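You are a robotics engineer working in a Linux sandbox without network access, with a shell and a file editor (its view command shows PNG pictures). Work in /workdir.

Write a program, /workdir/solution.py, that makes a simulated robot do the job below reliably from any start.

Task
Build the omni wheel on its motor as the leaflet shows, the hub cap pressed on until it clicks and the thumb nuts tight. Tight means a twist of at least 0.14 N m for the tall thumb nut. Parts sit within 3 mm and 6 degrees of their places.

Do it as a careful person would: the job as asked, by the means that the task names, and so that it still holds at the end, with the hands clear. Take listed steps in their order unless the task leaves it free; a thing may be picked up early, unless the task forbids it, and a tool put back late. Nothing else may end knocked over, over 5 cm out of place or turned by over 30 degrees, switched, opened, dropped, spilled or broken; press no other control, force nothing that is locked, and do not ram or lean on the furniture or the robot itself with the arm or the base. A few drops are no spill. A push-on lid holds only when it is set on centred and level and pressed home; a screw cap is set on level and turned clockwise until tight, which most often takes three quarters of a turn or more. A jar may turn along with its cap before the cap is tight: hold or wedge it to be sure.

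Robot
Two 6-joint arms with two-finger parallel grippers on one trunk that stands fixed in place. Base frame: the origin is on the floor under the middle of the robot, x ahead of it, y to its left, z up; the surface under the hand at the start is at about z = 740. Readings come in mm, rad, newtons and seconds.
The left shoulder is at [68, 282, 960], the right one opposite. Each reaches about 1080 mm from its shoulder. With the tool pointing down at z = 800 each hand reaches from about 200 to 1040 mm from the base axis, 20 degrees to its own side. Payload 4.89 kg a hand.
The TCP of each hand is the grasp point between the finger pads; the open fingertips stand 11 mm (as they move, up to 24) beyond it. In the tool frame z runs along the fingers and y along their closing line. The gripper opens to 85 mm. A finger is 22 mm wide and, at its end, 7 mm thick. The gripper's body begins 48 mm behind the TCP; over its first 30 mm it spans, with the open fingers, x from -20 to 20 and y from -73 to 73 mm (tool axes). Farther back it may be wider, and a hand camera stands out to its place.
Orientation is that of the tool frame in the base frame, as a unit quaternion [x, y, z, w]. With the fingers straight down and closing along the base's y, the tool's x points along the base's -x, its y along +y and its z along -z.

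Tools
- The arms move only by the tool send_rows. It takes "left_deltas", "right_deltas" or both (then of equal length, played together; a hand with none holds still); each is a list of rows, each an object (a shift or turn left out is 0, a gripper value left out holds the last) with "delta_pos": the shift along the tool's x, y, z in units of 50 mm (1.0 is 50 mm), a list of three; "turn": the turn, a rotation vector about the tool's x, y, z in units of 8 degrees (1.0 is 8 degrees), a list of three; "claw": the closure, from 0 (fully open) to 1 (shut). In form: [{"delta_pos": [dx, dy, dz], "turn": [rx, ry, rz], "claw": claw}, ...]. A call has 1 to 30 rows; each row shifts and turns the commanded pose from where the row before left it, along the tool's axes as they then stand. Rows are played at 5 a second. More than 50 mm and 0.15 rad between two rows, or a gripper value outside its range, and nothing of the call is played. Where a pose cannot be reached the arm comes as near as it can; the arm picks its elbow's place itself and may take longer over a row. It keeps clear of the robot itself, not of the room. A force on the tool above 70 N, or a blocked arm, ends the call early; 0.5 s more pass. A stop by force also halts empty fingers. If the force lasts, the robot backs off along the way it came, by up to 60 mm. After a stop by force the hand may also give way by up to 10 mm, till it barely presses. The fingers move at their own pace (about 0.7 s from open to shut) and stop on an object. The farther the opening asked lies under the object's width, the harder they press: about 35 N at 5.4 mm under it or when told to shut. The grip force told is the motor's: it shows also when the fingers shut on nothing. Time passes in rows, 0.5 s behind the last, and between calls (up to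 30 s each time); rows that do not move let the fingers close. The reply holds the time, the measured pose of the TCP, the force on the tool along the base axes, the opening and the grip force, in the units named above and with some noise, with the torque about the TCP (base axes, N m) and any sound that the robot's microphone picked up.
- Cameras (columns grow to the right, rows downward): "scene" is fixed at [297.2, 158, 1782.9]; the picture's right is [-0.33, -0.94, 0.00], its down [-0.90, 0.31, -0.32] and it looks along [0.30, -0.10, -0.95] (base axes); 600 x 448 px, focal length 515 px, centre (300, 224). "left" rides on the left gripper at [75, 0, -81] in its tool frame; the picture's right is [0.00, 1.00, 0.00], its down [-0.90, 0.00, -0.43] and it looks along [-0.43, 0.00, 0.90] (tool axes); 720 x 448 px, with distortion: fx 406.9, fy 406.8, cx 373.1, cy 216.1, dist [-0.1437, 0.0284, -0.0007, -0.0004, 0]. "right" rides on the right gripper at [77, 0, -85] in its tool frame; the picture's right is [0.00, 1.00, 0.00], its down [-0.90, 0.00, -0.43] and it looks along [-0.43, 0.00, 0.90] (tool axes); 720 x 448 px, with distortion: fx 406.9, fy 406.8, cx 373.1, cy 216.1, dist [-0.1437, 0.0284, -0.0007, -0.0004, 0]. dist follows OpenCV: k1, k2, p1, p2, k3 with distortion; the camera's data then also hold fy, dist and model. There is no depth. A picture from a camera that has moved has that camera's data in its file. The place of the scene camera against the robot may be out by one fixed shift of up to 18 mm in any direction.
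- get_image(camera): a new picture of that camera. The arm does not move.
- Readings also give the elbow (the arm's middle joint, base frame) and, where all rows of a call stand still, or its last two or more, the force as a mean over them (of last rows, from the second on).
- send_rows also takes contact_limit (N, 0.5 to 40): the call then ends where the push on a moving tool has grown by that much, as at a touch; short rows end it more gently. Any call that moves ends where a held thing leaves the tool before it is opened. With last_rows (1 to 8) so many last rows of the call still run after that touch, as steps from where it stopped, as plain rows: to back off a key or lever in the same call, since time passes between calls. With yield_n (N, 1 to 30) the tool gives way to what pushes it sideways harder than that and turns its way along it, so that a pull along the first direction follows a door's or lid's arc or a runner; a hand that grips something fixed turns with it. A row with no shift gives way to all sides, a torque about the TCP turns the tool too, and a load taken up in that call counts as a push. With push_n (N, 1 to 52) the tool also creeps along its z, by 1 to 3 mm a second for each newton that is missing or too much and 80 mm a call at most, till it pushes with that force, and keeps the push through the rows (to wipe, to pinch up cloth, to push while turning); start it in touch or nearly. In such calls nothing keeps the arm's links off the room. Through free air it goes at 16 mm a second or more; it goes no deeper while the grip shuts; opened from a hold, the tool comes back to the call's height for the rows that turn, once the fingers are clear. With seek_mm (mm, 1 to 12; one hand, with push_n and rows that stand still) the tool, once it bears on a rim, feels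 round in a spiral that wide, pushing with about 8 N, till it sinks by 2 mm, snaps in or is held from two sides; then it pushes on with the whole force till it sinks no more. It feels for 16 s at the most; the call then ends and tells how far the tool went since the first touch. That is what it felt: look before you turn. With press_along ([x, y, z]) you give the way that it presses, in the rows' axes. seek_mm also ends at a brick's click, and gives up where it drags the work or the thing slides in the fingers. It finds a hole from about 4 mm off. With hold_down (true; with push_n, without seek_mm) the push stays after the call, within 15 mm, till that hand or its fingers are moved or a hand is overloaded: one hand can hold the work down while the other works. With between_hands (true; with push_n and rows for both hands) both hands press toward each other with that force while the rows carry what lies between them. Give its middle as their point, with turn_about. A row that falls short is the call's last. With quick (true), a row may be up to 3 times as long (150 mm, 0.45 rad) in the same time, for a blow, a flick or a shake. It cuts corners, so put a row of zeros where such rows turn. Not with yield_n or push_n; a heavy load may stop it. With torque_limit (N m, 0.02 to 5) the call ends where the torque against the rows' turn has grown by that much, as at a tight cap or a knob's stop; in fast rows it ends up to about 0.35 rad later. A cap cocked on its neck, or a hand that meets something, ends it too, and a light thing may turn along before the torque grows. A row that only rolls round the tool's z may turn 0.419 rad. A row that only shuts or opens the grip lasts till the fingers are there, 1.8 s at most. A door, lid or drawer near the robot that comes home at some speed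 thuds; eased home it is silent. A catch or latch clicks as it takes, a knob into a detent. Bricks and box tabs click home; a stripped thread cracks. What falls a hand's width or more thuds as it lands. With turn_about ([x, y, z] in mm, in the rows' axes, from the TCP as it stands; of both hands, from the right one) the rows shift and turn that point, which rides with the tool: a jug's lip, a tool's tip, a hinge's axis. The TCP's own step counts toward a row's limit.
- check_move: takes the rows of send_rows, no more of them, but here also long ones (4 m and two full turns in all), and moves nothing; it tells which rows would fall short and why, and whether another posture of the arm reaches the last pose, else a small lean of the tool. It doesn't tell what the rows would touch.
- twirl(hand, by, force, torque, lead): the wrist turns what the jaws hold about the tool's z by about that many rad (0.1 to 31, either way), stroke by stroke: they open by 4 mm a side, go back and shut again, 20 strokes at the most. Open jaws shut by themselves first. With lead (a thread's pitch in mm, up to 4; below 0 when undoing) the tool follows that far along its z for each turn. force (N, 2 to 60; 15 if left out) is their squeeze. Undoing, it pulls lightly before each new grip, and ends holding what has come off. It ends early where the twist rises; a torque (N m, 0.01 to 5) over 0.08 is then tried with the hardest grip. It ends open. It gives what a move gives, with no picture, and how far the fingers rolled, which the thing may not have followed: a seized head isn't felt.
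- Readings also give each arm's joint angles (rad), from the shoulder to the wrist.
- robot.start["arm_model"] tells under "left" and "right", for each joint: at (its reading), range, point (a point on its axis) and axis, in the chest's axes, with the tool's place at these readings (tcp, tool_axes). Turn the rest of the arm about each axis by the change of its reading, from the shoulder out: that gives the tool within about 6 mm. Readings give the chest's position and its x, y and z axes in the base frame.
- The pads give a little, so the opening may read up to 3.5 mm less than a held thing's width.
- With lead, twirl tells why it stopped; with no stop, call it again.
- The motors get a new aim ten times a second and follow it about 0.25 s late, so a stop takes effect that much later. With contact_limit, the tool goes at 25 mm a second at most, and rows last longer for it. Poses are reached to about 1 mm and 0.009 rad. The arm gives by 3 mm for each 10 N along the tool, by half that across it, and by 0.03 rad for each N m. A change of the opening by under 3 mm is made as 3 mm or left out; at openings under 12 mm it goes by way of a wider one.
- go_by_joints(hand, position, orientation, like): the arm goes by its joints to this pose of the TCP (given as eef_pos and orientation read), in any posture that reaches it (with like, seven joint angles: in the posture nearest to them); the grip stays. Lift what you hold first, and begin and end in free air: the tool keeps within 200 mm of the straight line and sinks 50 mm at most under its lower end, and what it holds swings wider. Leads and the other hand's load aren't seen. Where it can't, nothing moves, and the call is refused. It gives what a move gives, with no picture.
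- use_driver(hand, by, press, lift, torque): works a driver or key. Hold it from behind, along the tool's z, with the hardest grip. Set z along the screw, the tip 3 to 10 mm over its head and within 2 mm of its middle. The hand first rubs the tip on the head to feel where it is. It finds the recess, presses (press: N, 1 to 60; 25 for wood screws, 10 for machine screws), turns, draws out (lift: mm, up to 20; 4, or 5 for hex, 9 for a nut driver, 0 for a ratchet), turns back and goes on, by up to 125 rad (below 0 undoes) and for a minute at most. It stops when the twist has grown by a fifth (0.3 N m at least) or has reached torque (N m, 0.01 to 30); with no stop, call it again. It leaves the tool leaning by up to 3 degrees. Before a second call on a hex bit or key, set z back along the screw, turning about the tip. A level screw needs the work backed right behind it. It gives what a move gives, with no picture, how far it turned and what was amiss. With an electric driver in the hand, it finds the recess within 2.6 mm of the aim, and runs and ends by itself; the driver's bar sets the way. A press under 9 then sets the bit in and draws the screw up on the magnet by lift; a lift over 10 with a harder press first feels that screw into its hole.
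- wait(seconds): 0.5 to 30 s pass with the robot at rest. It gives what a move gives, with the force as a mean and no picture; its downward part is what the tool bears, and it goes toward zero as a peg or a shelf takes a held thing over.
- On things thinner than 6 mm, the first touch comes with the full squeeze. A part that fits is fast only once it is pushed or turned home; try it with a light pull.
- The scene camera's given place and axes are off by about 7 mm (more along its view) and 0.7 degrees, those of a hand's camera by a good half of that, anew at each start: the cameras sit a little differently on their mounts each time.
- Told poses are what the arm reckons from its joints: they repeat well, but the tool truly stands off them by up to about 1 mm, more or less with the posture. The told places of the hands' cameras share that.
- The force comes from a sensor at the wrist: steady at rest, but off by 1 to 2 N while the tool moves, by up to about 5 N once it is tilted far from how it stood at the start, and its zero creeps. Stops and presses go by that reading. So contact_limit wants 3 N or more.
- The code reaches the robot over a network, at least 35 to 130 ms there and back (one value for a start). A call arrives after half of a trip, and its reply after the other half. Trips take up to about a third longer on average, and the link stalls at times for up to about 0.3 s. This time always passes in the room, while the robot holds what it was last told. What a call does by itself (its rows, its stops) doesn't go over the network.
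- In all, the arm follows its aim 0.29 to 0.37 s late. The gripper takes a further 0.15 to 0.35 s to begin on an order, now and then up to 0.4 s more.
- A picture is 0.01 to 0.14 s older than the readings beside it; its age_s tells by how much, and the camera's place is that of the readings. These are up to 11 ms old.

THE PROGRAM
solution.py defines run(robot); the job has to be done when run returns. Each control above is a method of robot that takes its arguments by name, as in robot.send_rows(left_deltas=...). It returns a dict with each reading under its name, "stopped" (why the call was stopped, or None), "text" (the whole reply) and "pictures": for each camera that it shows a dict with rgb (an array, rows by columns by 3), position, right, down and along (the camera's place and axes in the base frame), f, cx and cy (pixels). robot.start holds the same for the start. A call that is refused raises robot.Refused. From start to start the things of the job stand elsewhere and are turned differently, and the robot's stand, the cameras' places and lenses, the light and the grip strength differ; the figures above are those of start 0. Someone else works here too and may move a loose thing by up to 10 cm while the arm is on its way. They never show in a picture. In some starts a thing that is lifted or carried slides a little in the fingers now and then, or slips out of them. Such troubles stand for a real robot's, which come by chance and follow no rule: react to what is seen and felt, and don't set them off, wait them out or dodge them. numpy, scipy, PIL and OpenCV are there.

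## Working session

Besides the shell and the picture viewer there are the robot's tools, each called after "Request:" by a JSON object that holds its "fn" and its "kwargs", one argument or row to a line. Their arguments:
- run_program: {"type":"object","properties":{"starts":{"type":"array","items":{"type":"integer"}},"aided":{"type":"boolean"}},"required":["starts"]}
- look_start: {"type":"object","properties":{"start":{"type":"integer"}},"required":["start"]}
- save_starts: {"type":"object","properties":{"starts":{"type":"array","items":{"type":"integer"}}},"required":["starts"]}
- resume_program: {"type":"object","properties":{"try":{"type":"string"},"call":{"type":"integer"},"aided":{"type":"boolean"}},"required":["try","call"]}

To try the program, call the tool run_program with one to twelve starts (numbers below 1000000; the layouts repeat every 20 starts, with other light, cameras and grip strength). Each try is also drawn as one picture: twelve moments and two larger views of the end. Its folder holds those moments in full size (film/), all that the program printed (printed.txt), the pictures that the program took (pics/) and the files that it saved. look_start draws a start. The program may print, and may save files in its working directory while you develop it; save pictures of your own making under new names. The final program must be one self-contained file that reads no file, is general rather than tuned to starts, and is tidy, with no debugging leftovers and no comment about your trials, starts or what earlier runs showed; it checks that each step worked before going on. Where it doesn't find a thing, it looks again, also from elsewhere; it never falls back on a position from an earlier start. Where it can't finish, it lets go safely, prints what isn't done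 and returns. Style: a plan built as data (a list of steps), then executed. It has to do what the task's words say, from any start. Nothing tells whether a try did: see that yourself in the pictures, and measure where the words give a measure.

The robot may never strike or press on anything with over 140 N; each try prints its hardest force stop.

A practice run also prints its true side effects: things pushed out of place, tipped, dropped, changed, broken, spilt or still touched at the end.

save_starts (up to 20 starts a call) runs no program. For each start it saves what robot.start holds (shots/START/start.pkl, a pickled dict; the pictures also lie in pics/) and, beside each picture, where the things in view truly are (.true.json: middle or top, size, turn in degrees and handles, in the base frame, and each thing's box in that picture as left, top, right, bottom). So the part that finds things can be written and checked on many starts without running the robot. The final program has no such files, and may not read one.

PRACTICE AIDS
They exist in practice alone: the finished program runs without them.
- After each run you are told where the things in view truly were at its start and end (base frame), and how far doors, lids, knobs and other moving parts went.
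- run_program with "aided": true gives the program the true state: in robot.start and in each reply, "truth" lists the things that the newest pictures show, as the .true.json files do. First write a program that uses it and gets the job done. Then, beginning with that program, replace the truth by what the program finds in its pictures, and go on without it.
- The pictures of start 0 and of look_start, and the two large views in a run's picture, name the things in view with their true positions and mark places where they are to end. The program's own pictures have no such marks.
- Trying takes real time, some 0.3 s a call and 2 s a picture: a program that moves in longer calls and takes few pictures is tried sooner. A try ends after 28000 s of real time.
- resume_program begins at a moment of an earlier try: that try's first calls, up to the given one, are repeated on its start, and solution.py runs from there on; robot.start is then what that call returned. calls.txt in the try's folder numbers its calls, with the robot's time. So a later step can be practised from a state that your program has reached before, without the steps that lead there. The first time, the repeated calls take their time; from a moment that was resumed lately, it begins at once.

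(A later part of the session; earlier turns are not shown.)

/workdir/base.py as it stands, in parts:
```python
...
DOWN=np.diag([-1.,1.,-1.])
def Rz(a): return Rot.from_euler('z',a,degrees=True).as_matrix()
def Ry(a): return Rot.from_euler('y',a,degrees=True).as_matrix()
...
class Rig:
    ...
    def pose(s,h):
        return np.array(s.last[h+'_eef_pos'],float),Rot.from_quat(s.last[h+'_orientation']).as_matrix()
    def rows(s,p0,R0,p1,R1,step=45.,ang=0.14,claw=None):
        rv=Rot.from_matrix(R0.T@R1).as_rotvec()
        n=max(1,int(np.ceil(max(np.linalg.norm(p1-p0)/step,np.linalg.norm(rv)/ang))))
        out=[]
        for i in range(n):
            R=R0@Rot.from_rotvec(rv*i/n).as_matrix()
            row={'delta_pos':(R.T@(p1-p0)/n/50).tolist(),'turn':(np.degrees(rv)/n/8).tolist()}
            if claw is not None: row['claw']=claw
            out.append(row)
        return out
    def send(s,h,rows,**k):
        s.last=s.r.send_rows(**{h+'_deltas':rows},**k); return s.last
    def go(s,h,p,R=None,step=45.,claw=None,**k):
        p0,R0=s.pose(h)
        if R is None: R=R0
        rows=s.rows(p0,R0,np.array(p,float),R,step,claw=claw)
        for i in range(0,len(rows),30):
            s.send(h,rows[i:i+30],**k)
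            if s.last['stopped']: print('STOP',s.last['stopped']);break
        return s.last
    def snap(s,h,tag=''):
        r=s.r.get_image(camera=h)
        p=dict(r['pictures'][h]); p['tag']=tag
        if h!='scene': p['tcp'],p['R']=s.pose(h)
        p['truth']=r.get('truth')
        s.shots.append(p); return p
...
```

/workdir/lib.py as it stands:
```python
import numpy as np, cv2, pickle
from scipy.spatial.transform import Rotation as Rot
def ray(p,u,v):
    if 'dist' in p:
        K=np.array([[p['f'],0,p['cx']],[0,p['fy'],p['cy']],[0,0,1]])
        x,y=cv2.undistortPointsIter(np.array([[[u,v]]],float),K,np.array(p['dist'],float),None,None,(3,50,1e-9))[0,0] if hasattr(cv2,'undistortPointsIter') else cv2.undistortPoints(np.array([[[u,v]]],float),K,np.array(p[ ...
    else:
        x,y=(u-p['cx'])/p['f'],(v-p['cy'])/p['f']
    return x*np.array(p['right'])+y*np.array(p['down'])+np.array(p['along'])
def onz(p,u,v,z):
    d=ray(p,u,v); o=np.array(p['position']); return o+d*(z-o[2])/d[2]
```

```bash
cd /workdir; cat >> lib.py <<'EOF'
from PIL import Image, ImageDraw
def sheet(imgs,path,cols=2,scale=1,rot=False,labels=None):
    ims=[Image.fromarray(np.ascontiguousarray(a[::-1,::-1] if rot else a)) for a in imgs]
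    if scale!=1: ims=[i.resize((int(i.width*scale),int(i.height*scale)),Image.LANCZOS) for i in ims]
    w=max(i.width for i in ims);h=max(i.height for i in ims)
    out=Image.new('RGB',(w*cols,h*((len(ims)+cols-1)//cols)))
    for k,i in enumerate(ims):
        if labels: ImageDraw.Draw(i).text((3,3),str(labels[k]),fill=(255,0,255))
        out.paste(i,((k%cols)*w,(k//cols)*h))
    out.save(path)
EOF
python3 -c "
from lib import *
S=pickle.load(open('runs/002_start0/shots.pkl','rb'))
sheet([S[0]['rgb']],'tmp/a.png',1,2,True)
sheet([S[i]['rgb'] for i in (1,2,3,4)],'tmp/b.png',2,1,True)
"
```

```text
(no output)
```

View /workdir/tmp/a.png

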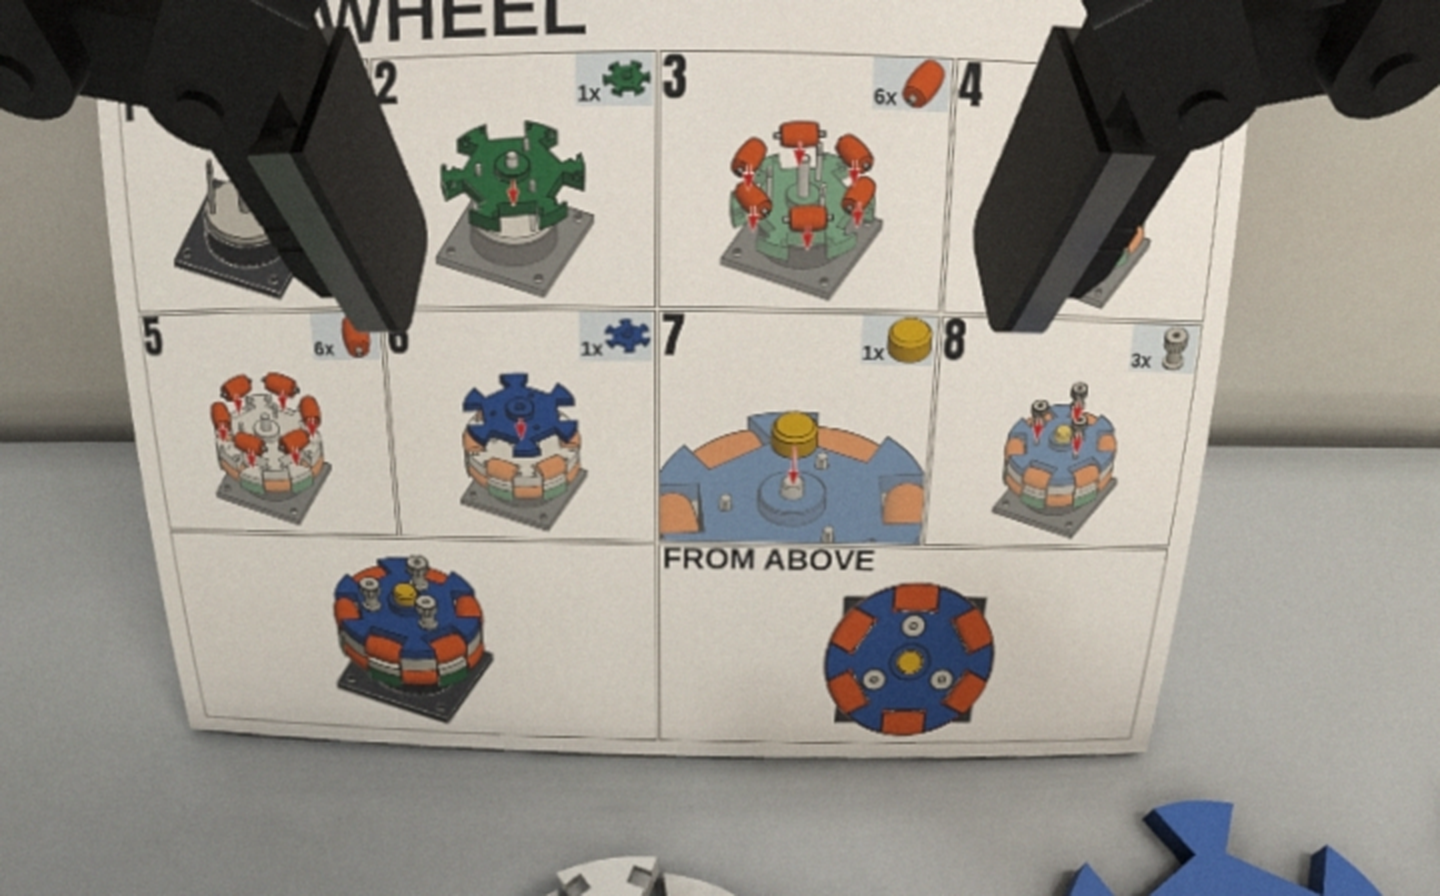

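View /workdir/tmp/b.png

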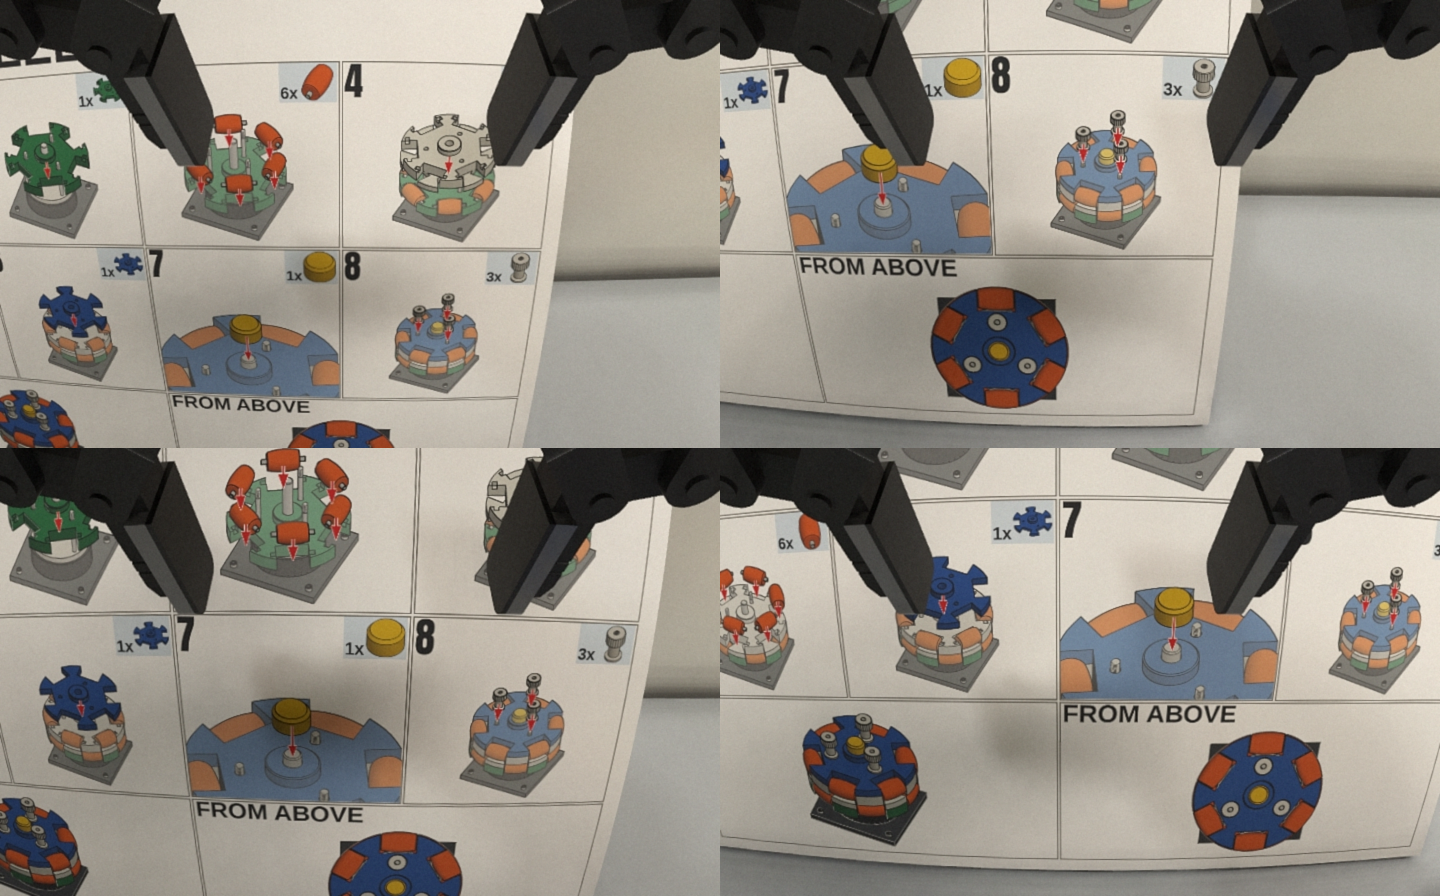

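```bash
cd /workdir; python3 -c "
from lib import *
S=pickle.load(open('runs/002_start0/shots.pkl','rb'))
for i,s in enumerate(S): print(i,s['tag'])
sheet([S[i]['rgb'] for i in (8,9,10,11,12,13)],'tmp/a.png',2,1,True)
sheet([S[i]['rgb'] for i in (14,15,16,17,18,19)],'tmp/b.png',2,1,True)
"
```

```text
0 leaf
1 leaf
2 leaf
3 leaf
4 leaf
5 leaf
6 leaf
7 green
8 green
9 white
10 white
11 blue
12 blue
13 motor
14 motor
15 nut
16 nut
17 nut
18 nut
19 cap
20 cap
21 roll
22 roll
23 
```

View /workdir/tmp/a.png

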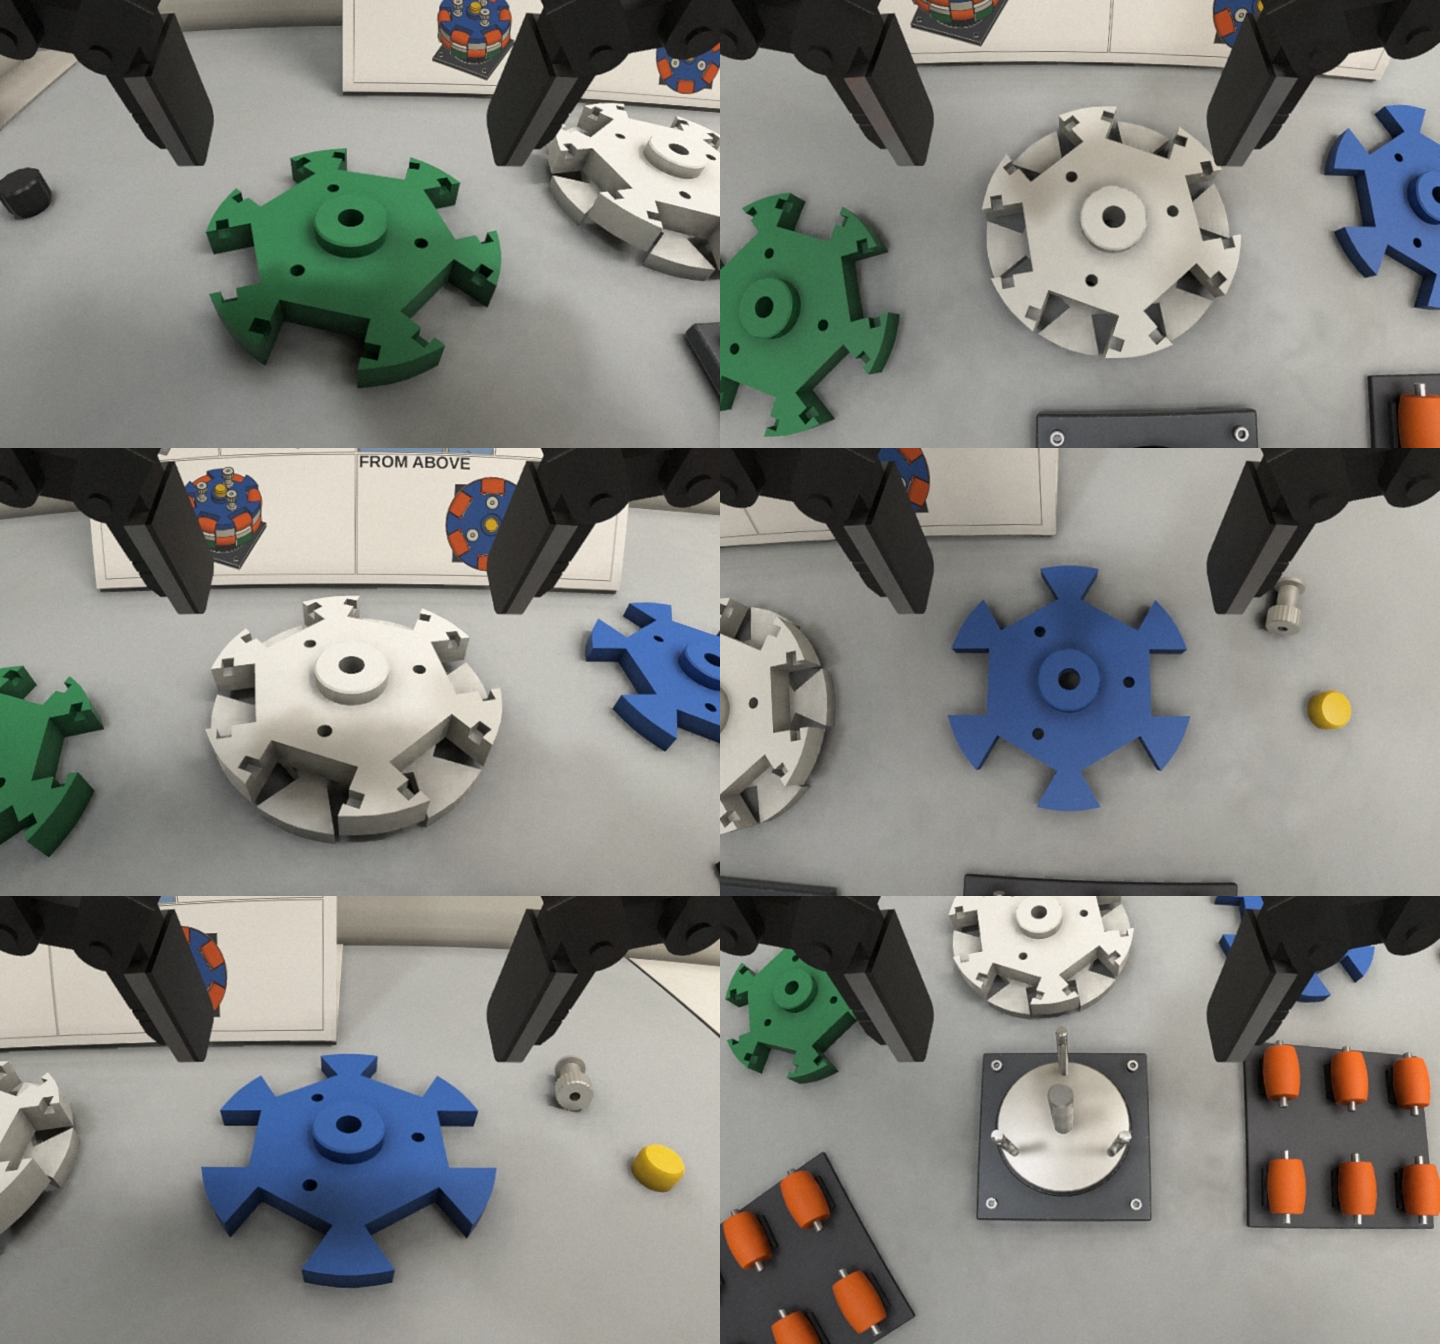

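View /workdir/tmp/b.png

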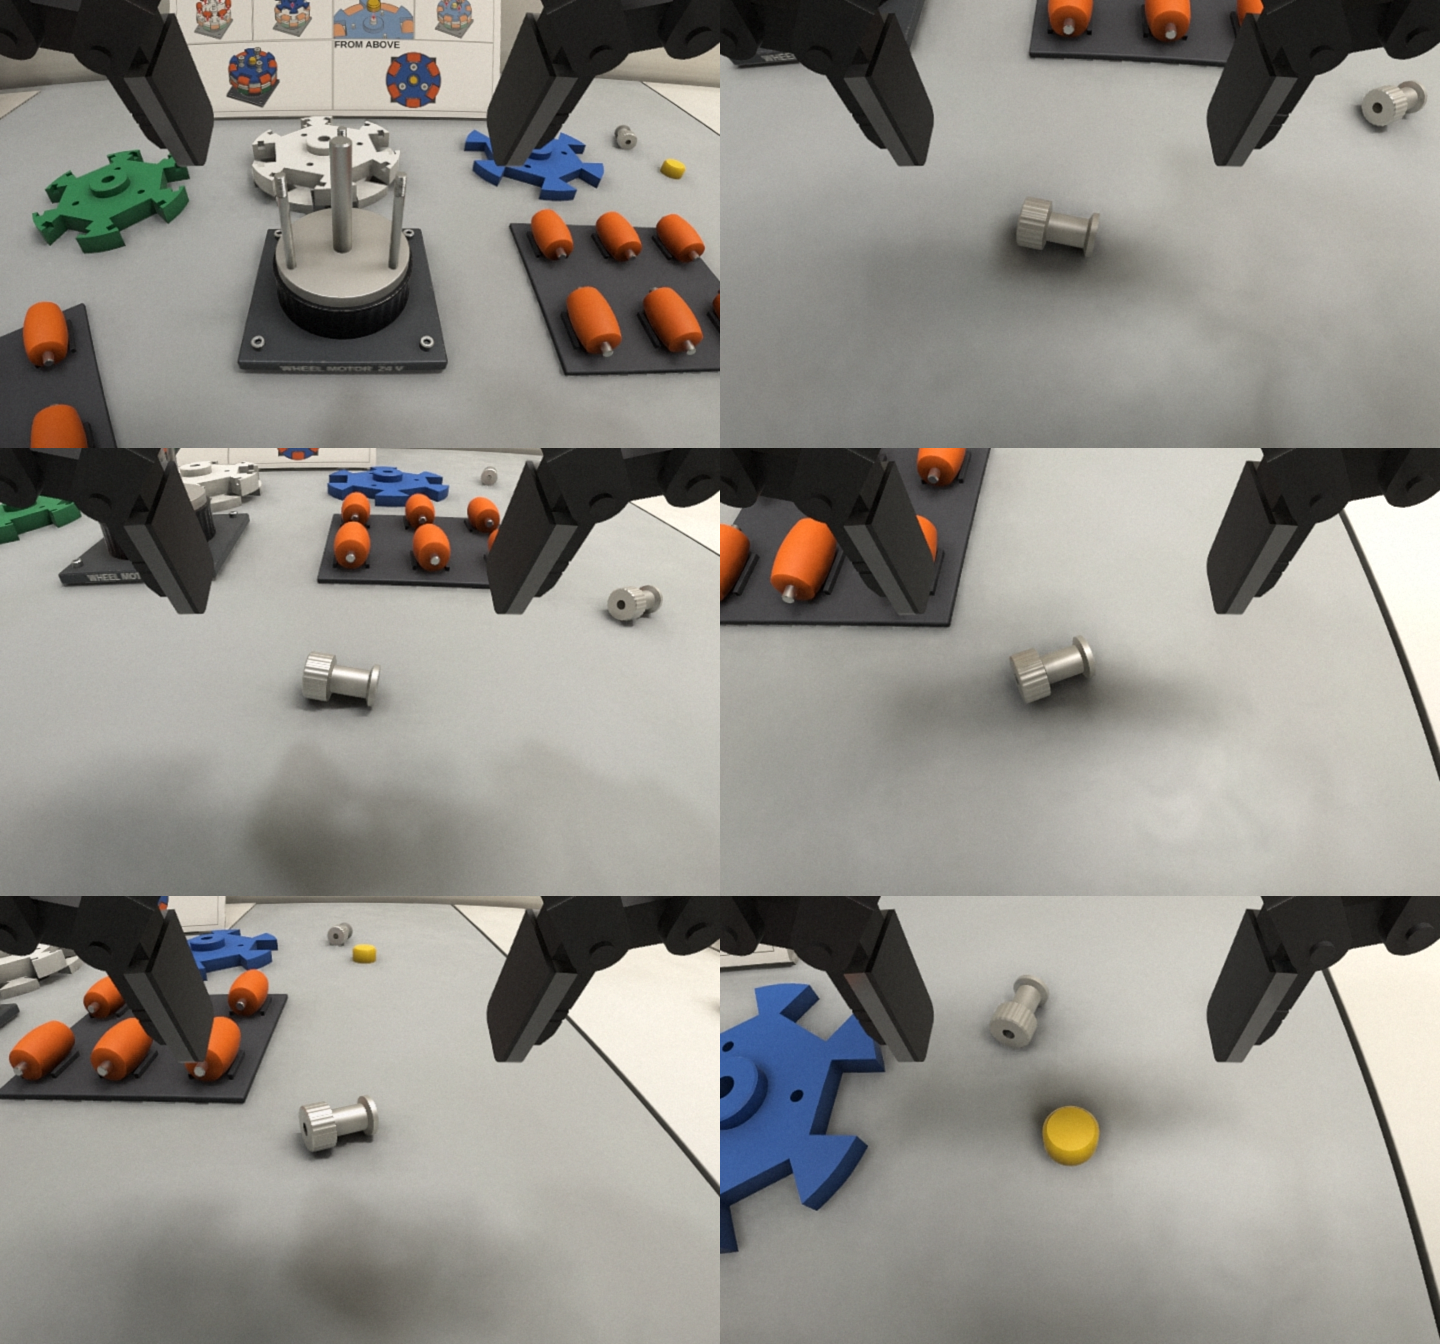

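```bash
cd /workdir; cat >> lib.py <<'EOF'
def project(p,P):
    P=np.asarray(P,float)-np.array(p['position'])
    z=P@np.array(p['along']); x=P@np.array(p['right'])/z; y=P@np.array(p['down'])/z
    if 'dist' in p:
        k1,k2,p1,p2,k3=p['dist']; r2=x*x+y*y; s=1+k1*r2+k2*r2*r2+k3*r2**3
        x,y=x*s+2*p1*x*y+p2*(r2+2*x*x), y*s+p1*(r2+2*y*y)+2*p2*x*y
    return np.stack([p['cx']+p['f']*x,p['cy']+p.get('fy',p['f'])*y],-1)
def plane(p,c,ex,ey,half,res):
    n=int(round(2*half/res))+1
    t=np.linspace(-half,half,n); X,Y=np.meshgrid(t,t)
    P=np.array(c,float)+X[...,None]*np.array(ex,float)+Y[...,None]*np.array(ey,float)
    uv=project(p,P).astype(np.float32)
    return cv2.remap(p['rgb'],uv[...,0],uv[...,1],cv2.INTER_CUBIC)
def top(p,c,half,res):  # image right = -y, image down = -x
    return plane(p,c,(0,-1,0),(-1,0,0),half,res)
def grid(im,half,res,step=10):
    im=np.ascontiguousarray(im); o=im.copy(); n=im.shape[0]
    for k in np.arange(-(half//step)*step,half+.01,step):
        q=int(round((k+half)/res)); col=(255,0,255) if k==0 else (0,255,255)
        cv2.line(o,(q,0),(q,n),col,1); cv2.line(o,(0,q),(n,q),col,1)
    return cv2.addWeighted(im,.75,o,.25,0)
def tri(obs):
    A=np.zeros((3,3));b=np.zeros(3)
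    for p,uv in obs:
        d=ray(p,*uv); d/=np.linalg.norm(d); M=np.eye(3)-np.outer(d,d); A+=M; b+=M@np.array(p['position'])
    return np.linalg.solve(A,b)
EOF
python3 -c "
from lib import *
S=pickle.load(open('runs/002_start0/shots.pkl','rb'))
a=S[13]['rgb'][::-1,::-1][110:350,230:470]; b=S[14]['rgb'][::-1,::-1][110:350,220:460]
sheet([a,b],'tmp/a.png',2,3)
sheet([grid(top(S[9],(771,60,766),80,.22),80,.22),grid(top(S[8],(720,260,756),80,.22),80,.22),grid(top(S[11],(793,-162,751),80,.22),80,.22),grid(top(S[10],(771,60,766),80,.22),80,.22)],'tmp/b.png',2,1)
"
```

```text
(no output)
```

View /workdir/tmp/a.png

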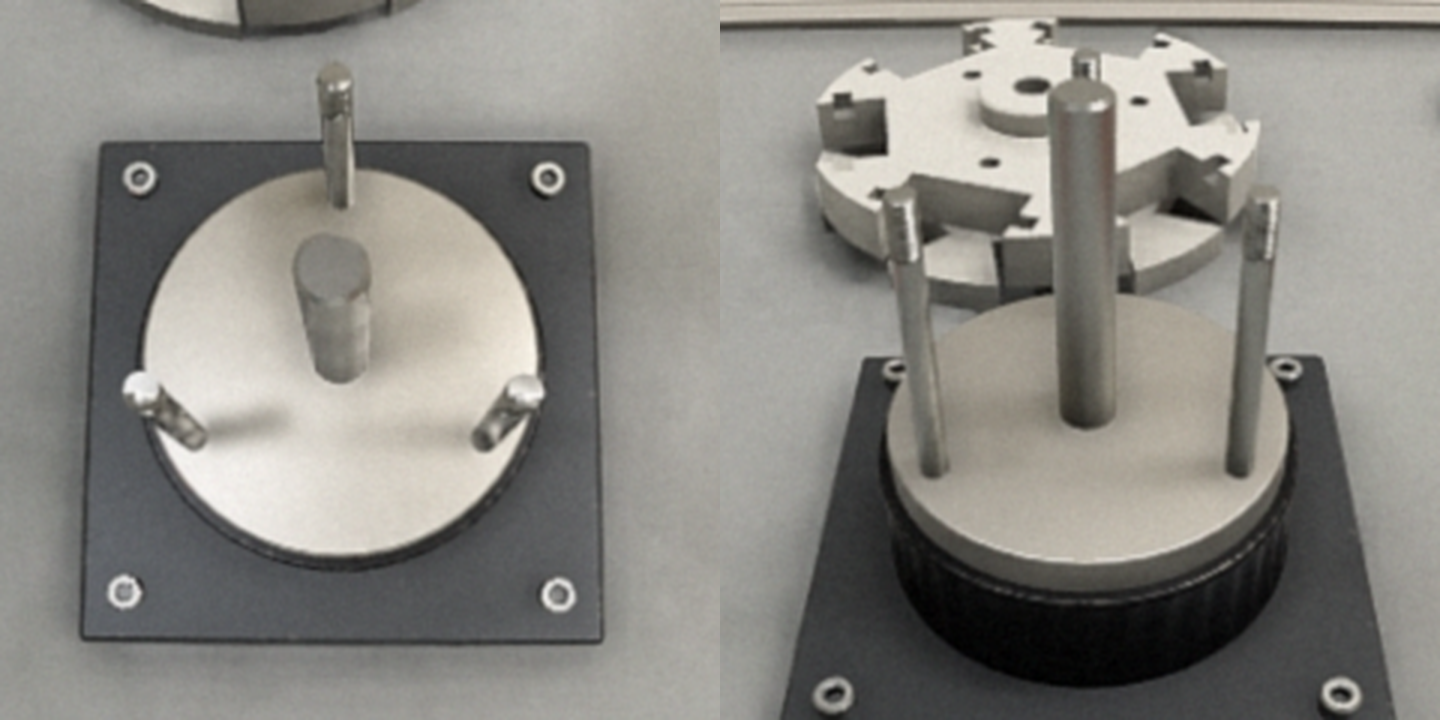

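View /workdir/tmp/b.png

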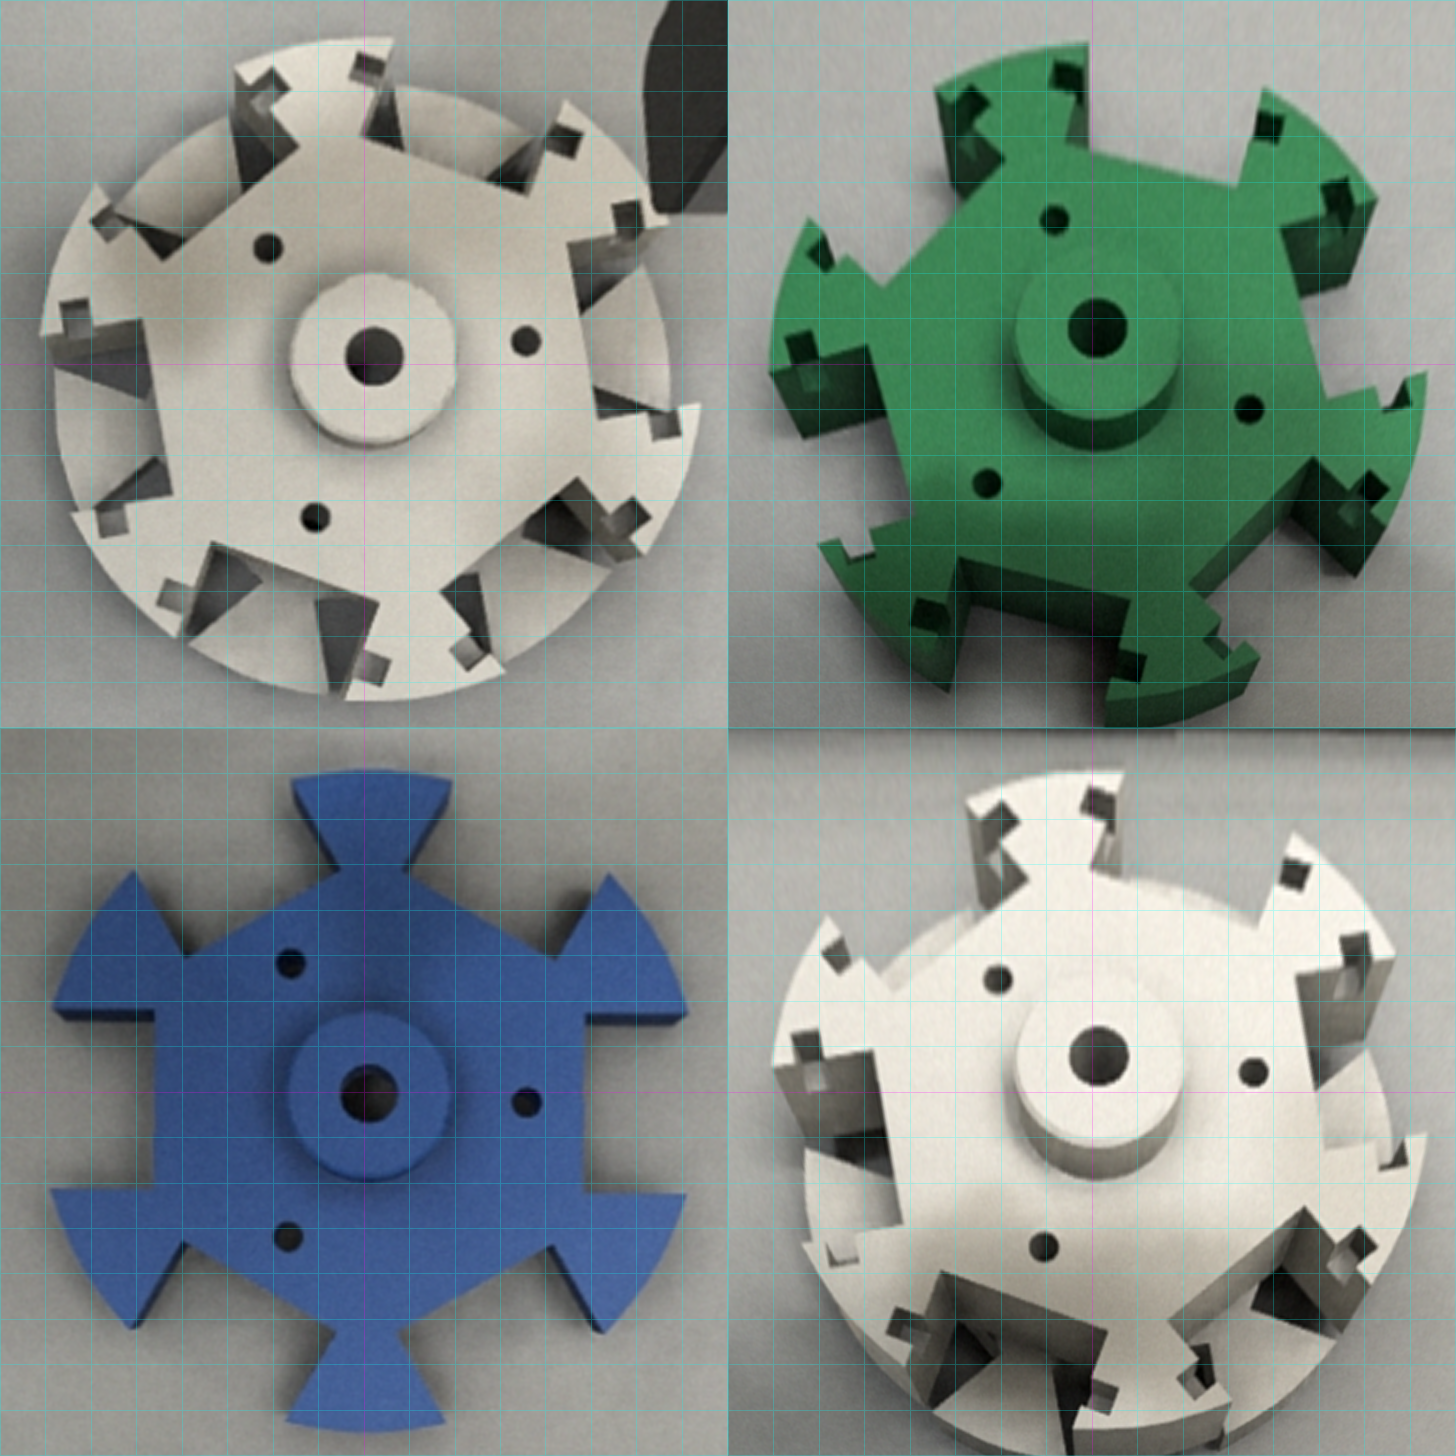

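```bash
cd /workdir; python3 -c "
from lib import *
np.set_printoptions(precision=1,suppress=True)
S=pickle.load(open('runs/002_start0/shots.pkl','rb'))
def A(u,v): return (719-(230+(u+.5)/3-.5),447-(110+(v+.5)/3-.5))
def B(u,v): return (719-(220+(u-720+.5)/3-.5),447-(110+(v+.5)/3-.5))
for n,a,b in [('shaft top',(333,268),(1083,94)),('studL top',(140,388),(901,193)),('studR top',(524,391),(1266,193)),('stud far',(335,77),(1086,56)),('bolt fl',(124,592),(832,694)),('bolt fr',(558,595),(1341,694)),('bolt br',(547,178),(1286,369)),('shaft base front',(341,383),(1087,429)),('studL base',(194,437),(935,468)),('studR base',(486,438),(1240,468)),('flange front',(340,556),(1087,564))]:
    print(n,tri([(S[13],A(*a)),(S[14],B(*b))]))
def T(s,c,u,v): return project(s,np.array(c)+np.array([-(v*.22-80),-(u*.22-80),0]))
for n,a,b in [('bore',(374,356),(1099,1056)),('h1',(268,248),(998,980)),('h2',(526,341),(1253,1072)),('h3',(315,517),(1044,1247))]:
    print(n,tri([(S[9],T(S[9],(771,60,766),*a)),(S[10],T(S[10],(771,60,766),b[0]-728,b[1]-728))]))
sheet([S[i]['rgb'][::-1,::-1][150:310,260:420] for i in (15,16,17,18,19,20)]+[S[i]['rgb'][::-1,::-1][150:310,260:420] for i in (21,22)],'tmp/a.png',4,2.5)
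sheet([grid(top(S[15],(420,-118,751),30,.1),30,.1,5),grid(top(S[21],(564,-176,758),36,.12),36,.12,5)],'tmp/b.png',2,1)
"
```

```text
shaft top [603.8  38.4 856.9]
studL top [586.7  68.6 847.9]
studR top [586.3   8.4 847.8]
stud far [639.1  38.3 847. ]
bolt fl [553.7  88.1 754.6]
bolt fr [553.3 -11.4 754.7]
bolt br [653.4 -12.1 752.9]
shaft base front [597.6  38.1 784.4]
studL base [586.2  68.4 784.7]
studR base [586.1   7.9 784.5]
flange front [561.7  38.1 784.3]
bore [770.3  58.6 773.9]
h1 [797.   80.9 764.8]
h2 [776.2  24.2 765.2]
h3 [737.4  70.6 765.2]
```

View /workdir/tmp/a.png

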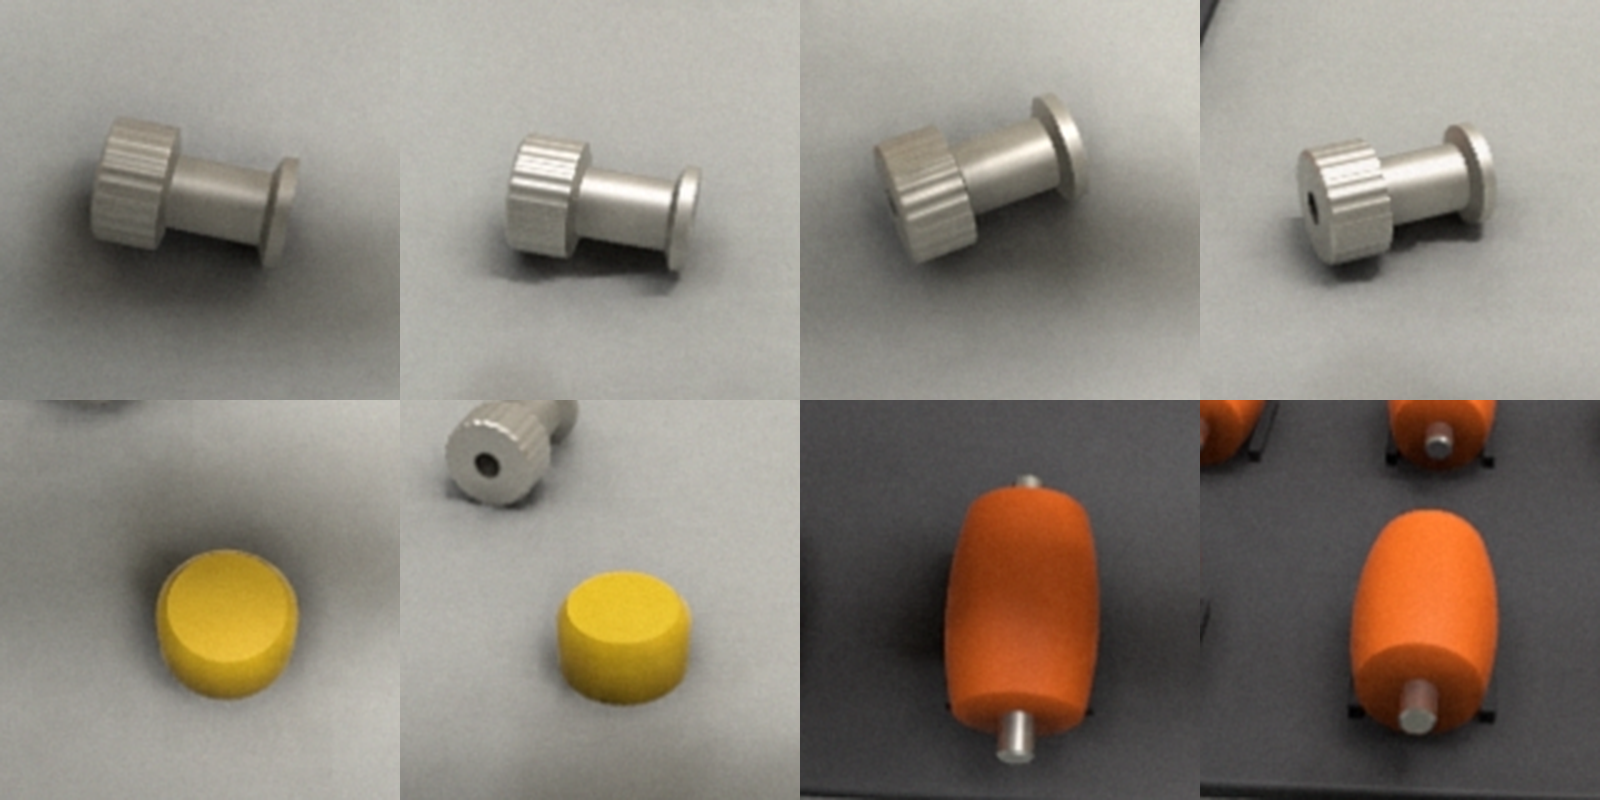

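View /workdir/tmp/b.png

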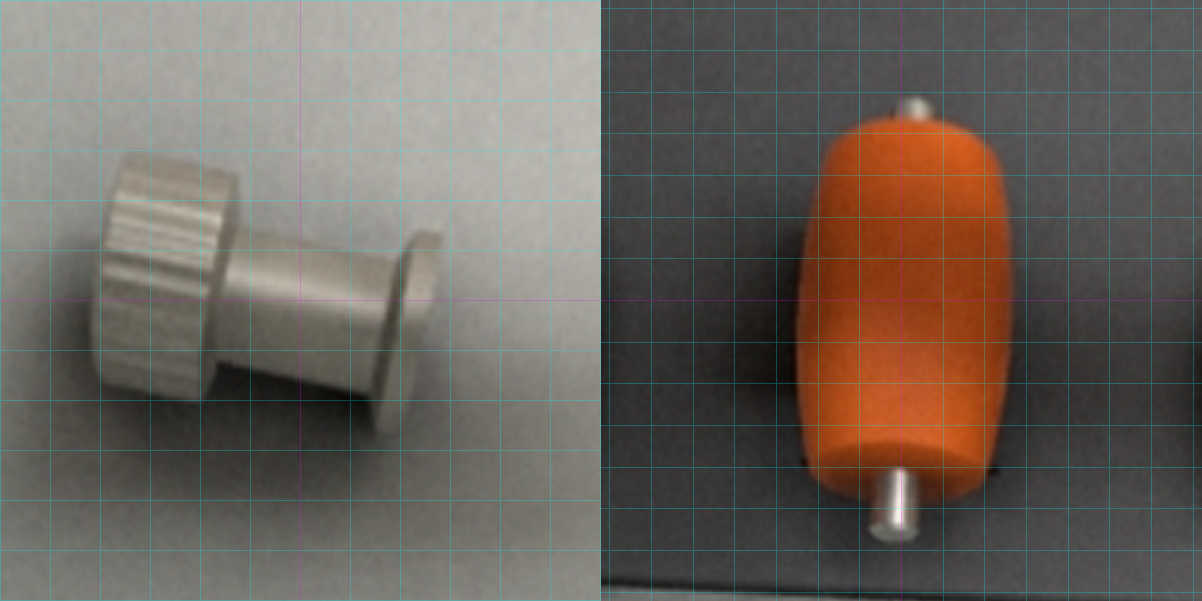

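```bash
cd /workdir; cat > ex2.py <<'EOF'
np.set_printoptions(precision=2,suppress=True)
def run(robot):
    g=Rig(robot); h='right'
    def rep(tag,tgt=None,Rt=None):
        p,R=g.pose(h); L=g.last
        print(tag,'t',L['time'],'p',p if tgt is None else p-tgt,'rot',np.degrees(Rot.from_matrix(R@(DOWN if Rt is None else Rt).T).as_rotvec()),'F',L[h+'_ft_force'],'w',L[h+'_width'],L[h+'_grasp_force'],L['stopped'])
    T=np.array([400,-220,850.])
    g.go(h,T,DOWN); rep('go',T)
    for i in range(3):
        g.last=robot.wait(seconds=0.5); rep('wait',T)
    for i in range(3):
        g.send(h,[{}]); rep('zero',T)
    for i in range(3):
        g.go(h,T,DOWN); rep('corr',T)
    for d in (0.2,0.2,0.5,-0.2,-0.2,-0.5,1,-1):
        g.send(h,[{'delta_pos':[-d/50,0,0]},{}]); rep(f'x{d}',T)
    for d in (0.2,0.2,0.5,-0.2,-0.2,-0.5):
        g.send(h,[{'delta_pos':[0,d/50,0]},{}]); rep(f'y{d}',T)
    Rt=Rz(70)@DOWN
    g.go(h,T,Rt); rep('yaw',T,Rt)
    for i in range(2):
        g.last=robot.wait(seconds=0.5); rep('wait',T,Rt)
    for i in range(2):
        g.go(h,T,Rt); rep('corr',T,Rt)
    g.go(h,T,DOWN)
    g.snap(h,'open')
    for c in (0.3,0.45,0.55,0.7,0.8,1.0):
        g.send(h,[{'claw':c}]); rep(f'claw{c}',T)
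        g.last=robot.wait(seconds=0.5); rep('wait',T)
        g.snap(h,f'claw{c}')
    for c in (1.0,0.55,0.0):
        g.send(h,[{'claw':c}])
        g.go(h,[400,-220,770 if c else 757],DOWN); rep('above')
        g.send(h,[{'delta_pos':[0,0,0.5/50]}]*24,contact_limit=4); rep('touch'); print(g.last['text'] if c==1 else '')
        g.last=robot.wait(seconds=0.5); rep('wait')
        for i in range(4):
            g.send(h,[{'delta_pos':[0,0,-0.5/50]},{},{}]); rep('up')
        g.go(h,[400,-220,790],DOWN)
    r=robot.check_move(right_deltas=[{'delta_pos':[-14,0,0]}]); print(r)
    r=robot.check_move(right_deltas=[{'delta_pos':[-4,0,0]}]); print(r)
    r=robot.check_move(right_deltas=[{'delta_pos':[-4,0,0]},{'turn':[0,0,22]}]); print(r)
    g.go(h,[400,-220,900],Ry(-35)@DOWN); g.snap('scene')
    g.go('left',[430,60,930],Rz(-90)@Ry(-55)@DOWN); g.snap('left'); 
    pickle.dump(g.shots,open('shots.pkl','wb'))
EOF
cat base.py ex2.py > solution.py
```

```text
(no output)
```

Request:
{"fn": "run_program", "kwargs": {
  "starts": [0]
}}

```text
start 0: the program ran to its end; ended at 100 s after 83 calls; force stops 0; side effects: none; picture: runs/003_start0/film.png
truly, at the start (base frame, mm): wheel disc middle [720.0, 260.0, 753.0], turned -74.0 degrees; wheel disc middle [771.0, 60.0, 758.0], turned -170.0 degrees; wheel disc middle [793.0, -162.0, 750.0], turned 180.0 degrees; wheel roller middle [420.0, 277.0, 758.0], turned 124.0 degrees; wheel roller middle [452.0, 229.0, 758.0], turned 124.0 degrees; wheel roller middle [484.0, 182.0, 758.0], turned 124.0 degrees; wheel roller middle [490.0, 324.0, 758.0], turned 124.0 degrees; wheel roller middle [522.0, 277.0, 758.0], turned 124.0 degrees; wheel roller middle [554.0, 229.0, 758.0], turned 124.0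 degrees; wheel roller middle [566.0, -119.0, 758.0], turned 87.0 degrees; wheel roller middle [564.0, -176.0, 758.0], turned 87.0 degrees; wheel roller middle [561.0, -233.0, 758.0], turned 87.0 degrees; wheel roller middle [650.0, -122.0, 758.0], turned 87.0 degrees; wheel roller middle [647.0, -179.0, 758.0], turned 87.0 degrees; wheel roller middle [645.0, -236.0, 758.0], turned 87.0 degrees; hub cap middle [776.0, -325.0, 747.0], turned 1.0 degrees
truly, at the end (base frame, mm): wheel disc middle [720.0, 260.0, 753.0], turned -74.0 degrees; wheel disc middle [771.0, 60.0, 758.0], turned -170.0 degrees; wheel disc middle [793.0, -162.0, 750.0], turned 180.0 degrees; wheel roller middle [554.0, 229.0, 758.0], turned 124.0 degrees; wheel roller middle [566.0, -119.0, 758.0], turned 87.0 degrees; wheel roller middle [564.0, -176.0, 758.0], turned 87.0 degrees; wheel roller middle [561.0, -233.0, 758.0], turned 87.0 degrees; wheel roller middle [650.0, -122.0, 758.0], turned 87.0 degrees; wheel roller middle [647.0, -179.0, 758.0], turned 87.0 degrees; wheel roller middle [645.0, -236.0, 758.0], turned 87.0 degrees; hub cap middle [776.0, -325.0, 747.0], turned 1.0 degrees; tall thumb nut middle [842.0, -300.0, 750.0], turned -18.0 degrees; tall thumb nut middle [422.0, -114.0, 750.0], turned -101.0 degrees; tall thumb nut middle [503.0, -305.0, 750.0], turned -67.0 degrees; wheel motor middle [605.0, 40.0, 800.0], turned -90.0 degrees; roller rack middle [606.0, -177.0, 744.0], turned -93.0 degrees
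one
above t 68.2 p [ 399.9 -220.5  770.5] rot [0.   0.11 0.34] F [0.2, -0.8, 0.3] w 38.0 0.0 None
touch t 72.3 p [ 400.  -220.7  762.6] rot [0.   0.11 0.23] F [-0.4, -0.1, 0.8] w 38.0 0.0 stopped in row 17 (right hand): the force on the tool changed by as much as was asked; the commanded pose now lies on the row's line, as far along as the tool got

wait t 73.4 p [ 400.  -220.7  762.6] rot [0.   0.11 0.23] F [0.0, -0.7, 0.8] w 38.0 0.0 None
up t 74.8 p [ 400.  -220.7  762.6] rot [0.   0.11 0.23] F [-0.3, -0.9, 0.9] w 38.0 0.1 None
up t 76.1 p [ 399.9 -220.7  763.8] rot [0.   0.11 0.23] F [0.0, -0.5, 0.6] w 38.0 0.1 None
up t 77.4 p [ 399.9 -220.7  763.8] rot [0.   0.11 0.23] F [-0.1, -0.2, 0.9] w 38.0 0.1 None
up t 78.8 p [ 400.  -220.5  764.7] rot [0.   0.11 0.23] F [0.5, -0.4, 0.1] w 38.0 0.0 None
above t 82.2 p [ 399.8 -220.6  757.3] rot [-0.23 -0.34 -0.34] F [0.0, 0.0, 0.0] w 85.1 0.0 None
touch t 86.5 p [ 400.5 -220.   750.6] rot [-0.11 -0.34 -0.34] F [0.7, -0.8, 0.6] w 85.1 0.0 stopped in row 18 (right hand): the force on the tool changed by as much as was asked; the commanded pose now lies on the row's line, as far along as the tool got

wait t 87.6 p [ 400.5 -220.   750.7] rot [-0.11 -0.34 -0.23] F [0.5, -0.3, 0.6] w 85.1 0.2 None
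up t 89.0 p [ 400.5 -220.   750.7] rot [-0.11 -0.34 -0.23] F [-0.3, -0.8, 0.4] w 85.1 0.5 None
up t 90.3 p [ 400.7 -220.   751.9] rot [-0.23 -0.34 -0.23] F [0.1, -0.5, 0.4] w 85.1 0.1 None
up t 91.7 p [ 400.7 -220.   751.9] rot [-0.23 -0.34 -0.23] F [0.3, -0.9, 0.2] w 85.1 0.0 None
up t 93.0 p [ 400.5 -220.1  752.8] rot [-0.23 -0.34 -0.23] F [0.2, -0.8, 0.2] w 85.1 0.0 None
{'stopped': None, 'text': 'right hand would fall short: row 1 (row 1: joint 3 at its end (1 is at the shoulder); short by 137.0 mm and 0.0 rad; no clear posture reaches the last pose from here)', 'right hand would fall short': 'row 1 (row 1: joint 3 at its end (1 is at the shoulder); short by 137.0 mm and 0.0 rad; no clear posture reaches the last pose from here)', 'pictures': {}}
{'stopped': None, 'text': 'every row is in reach', 'every row is in reach': '', 'pictures': {}}
{'stopped': None, 'text': 'right hand would fall short: row 2 (row 2: joint 6 at its end (1 is at the shoulder); short by 1.0 mm and 0.122 rad; another posture of the arm reaches the last pose)', 'right hand would fall short': 'row 2 (row 2: joint 6 at its end (1 is at the shoulder); short by 1.0 mm and 0.122 rad; another posture of the arm reaches the last pose)', 'pictures': {}}
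```

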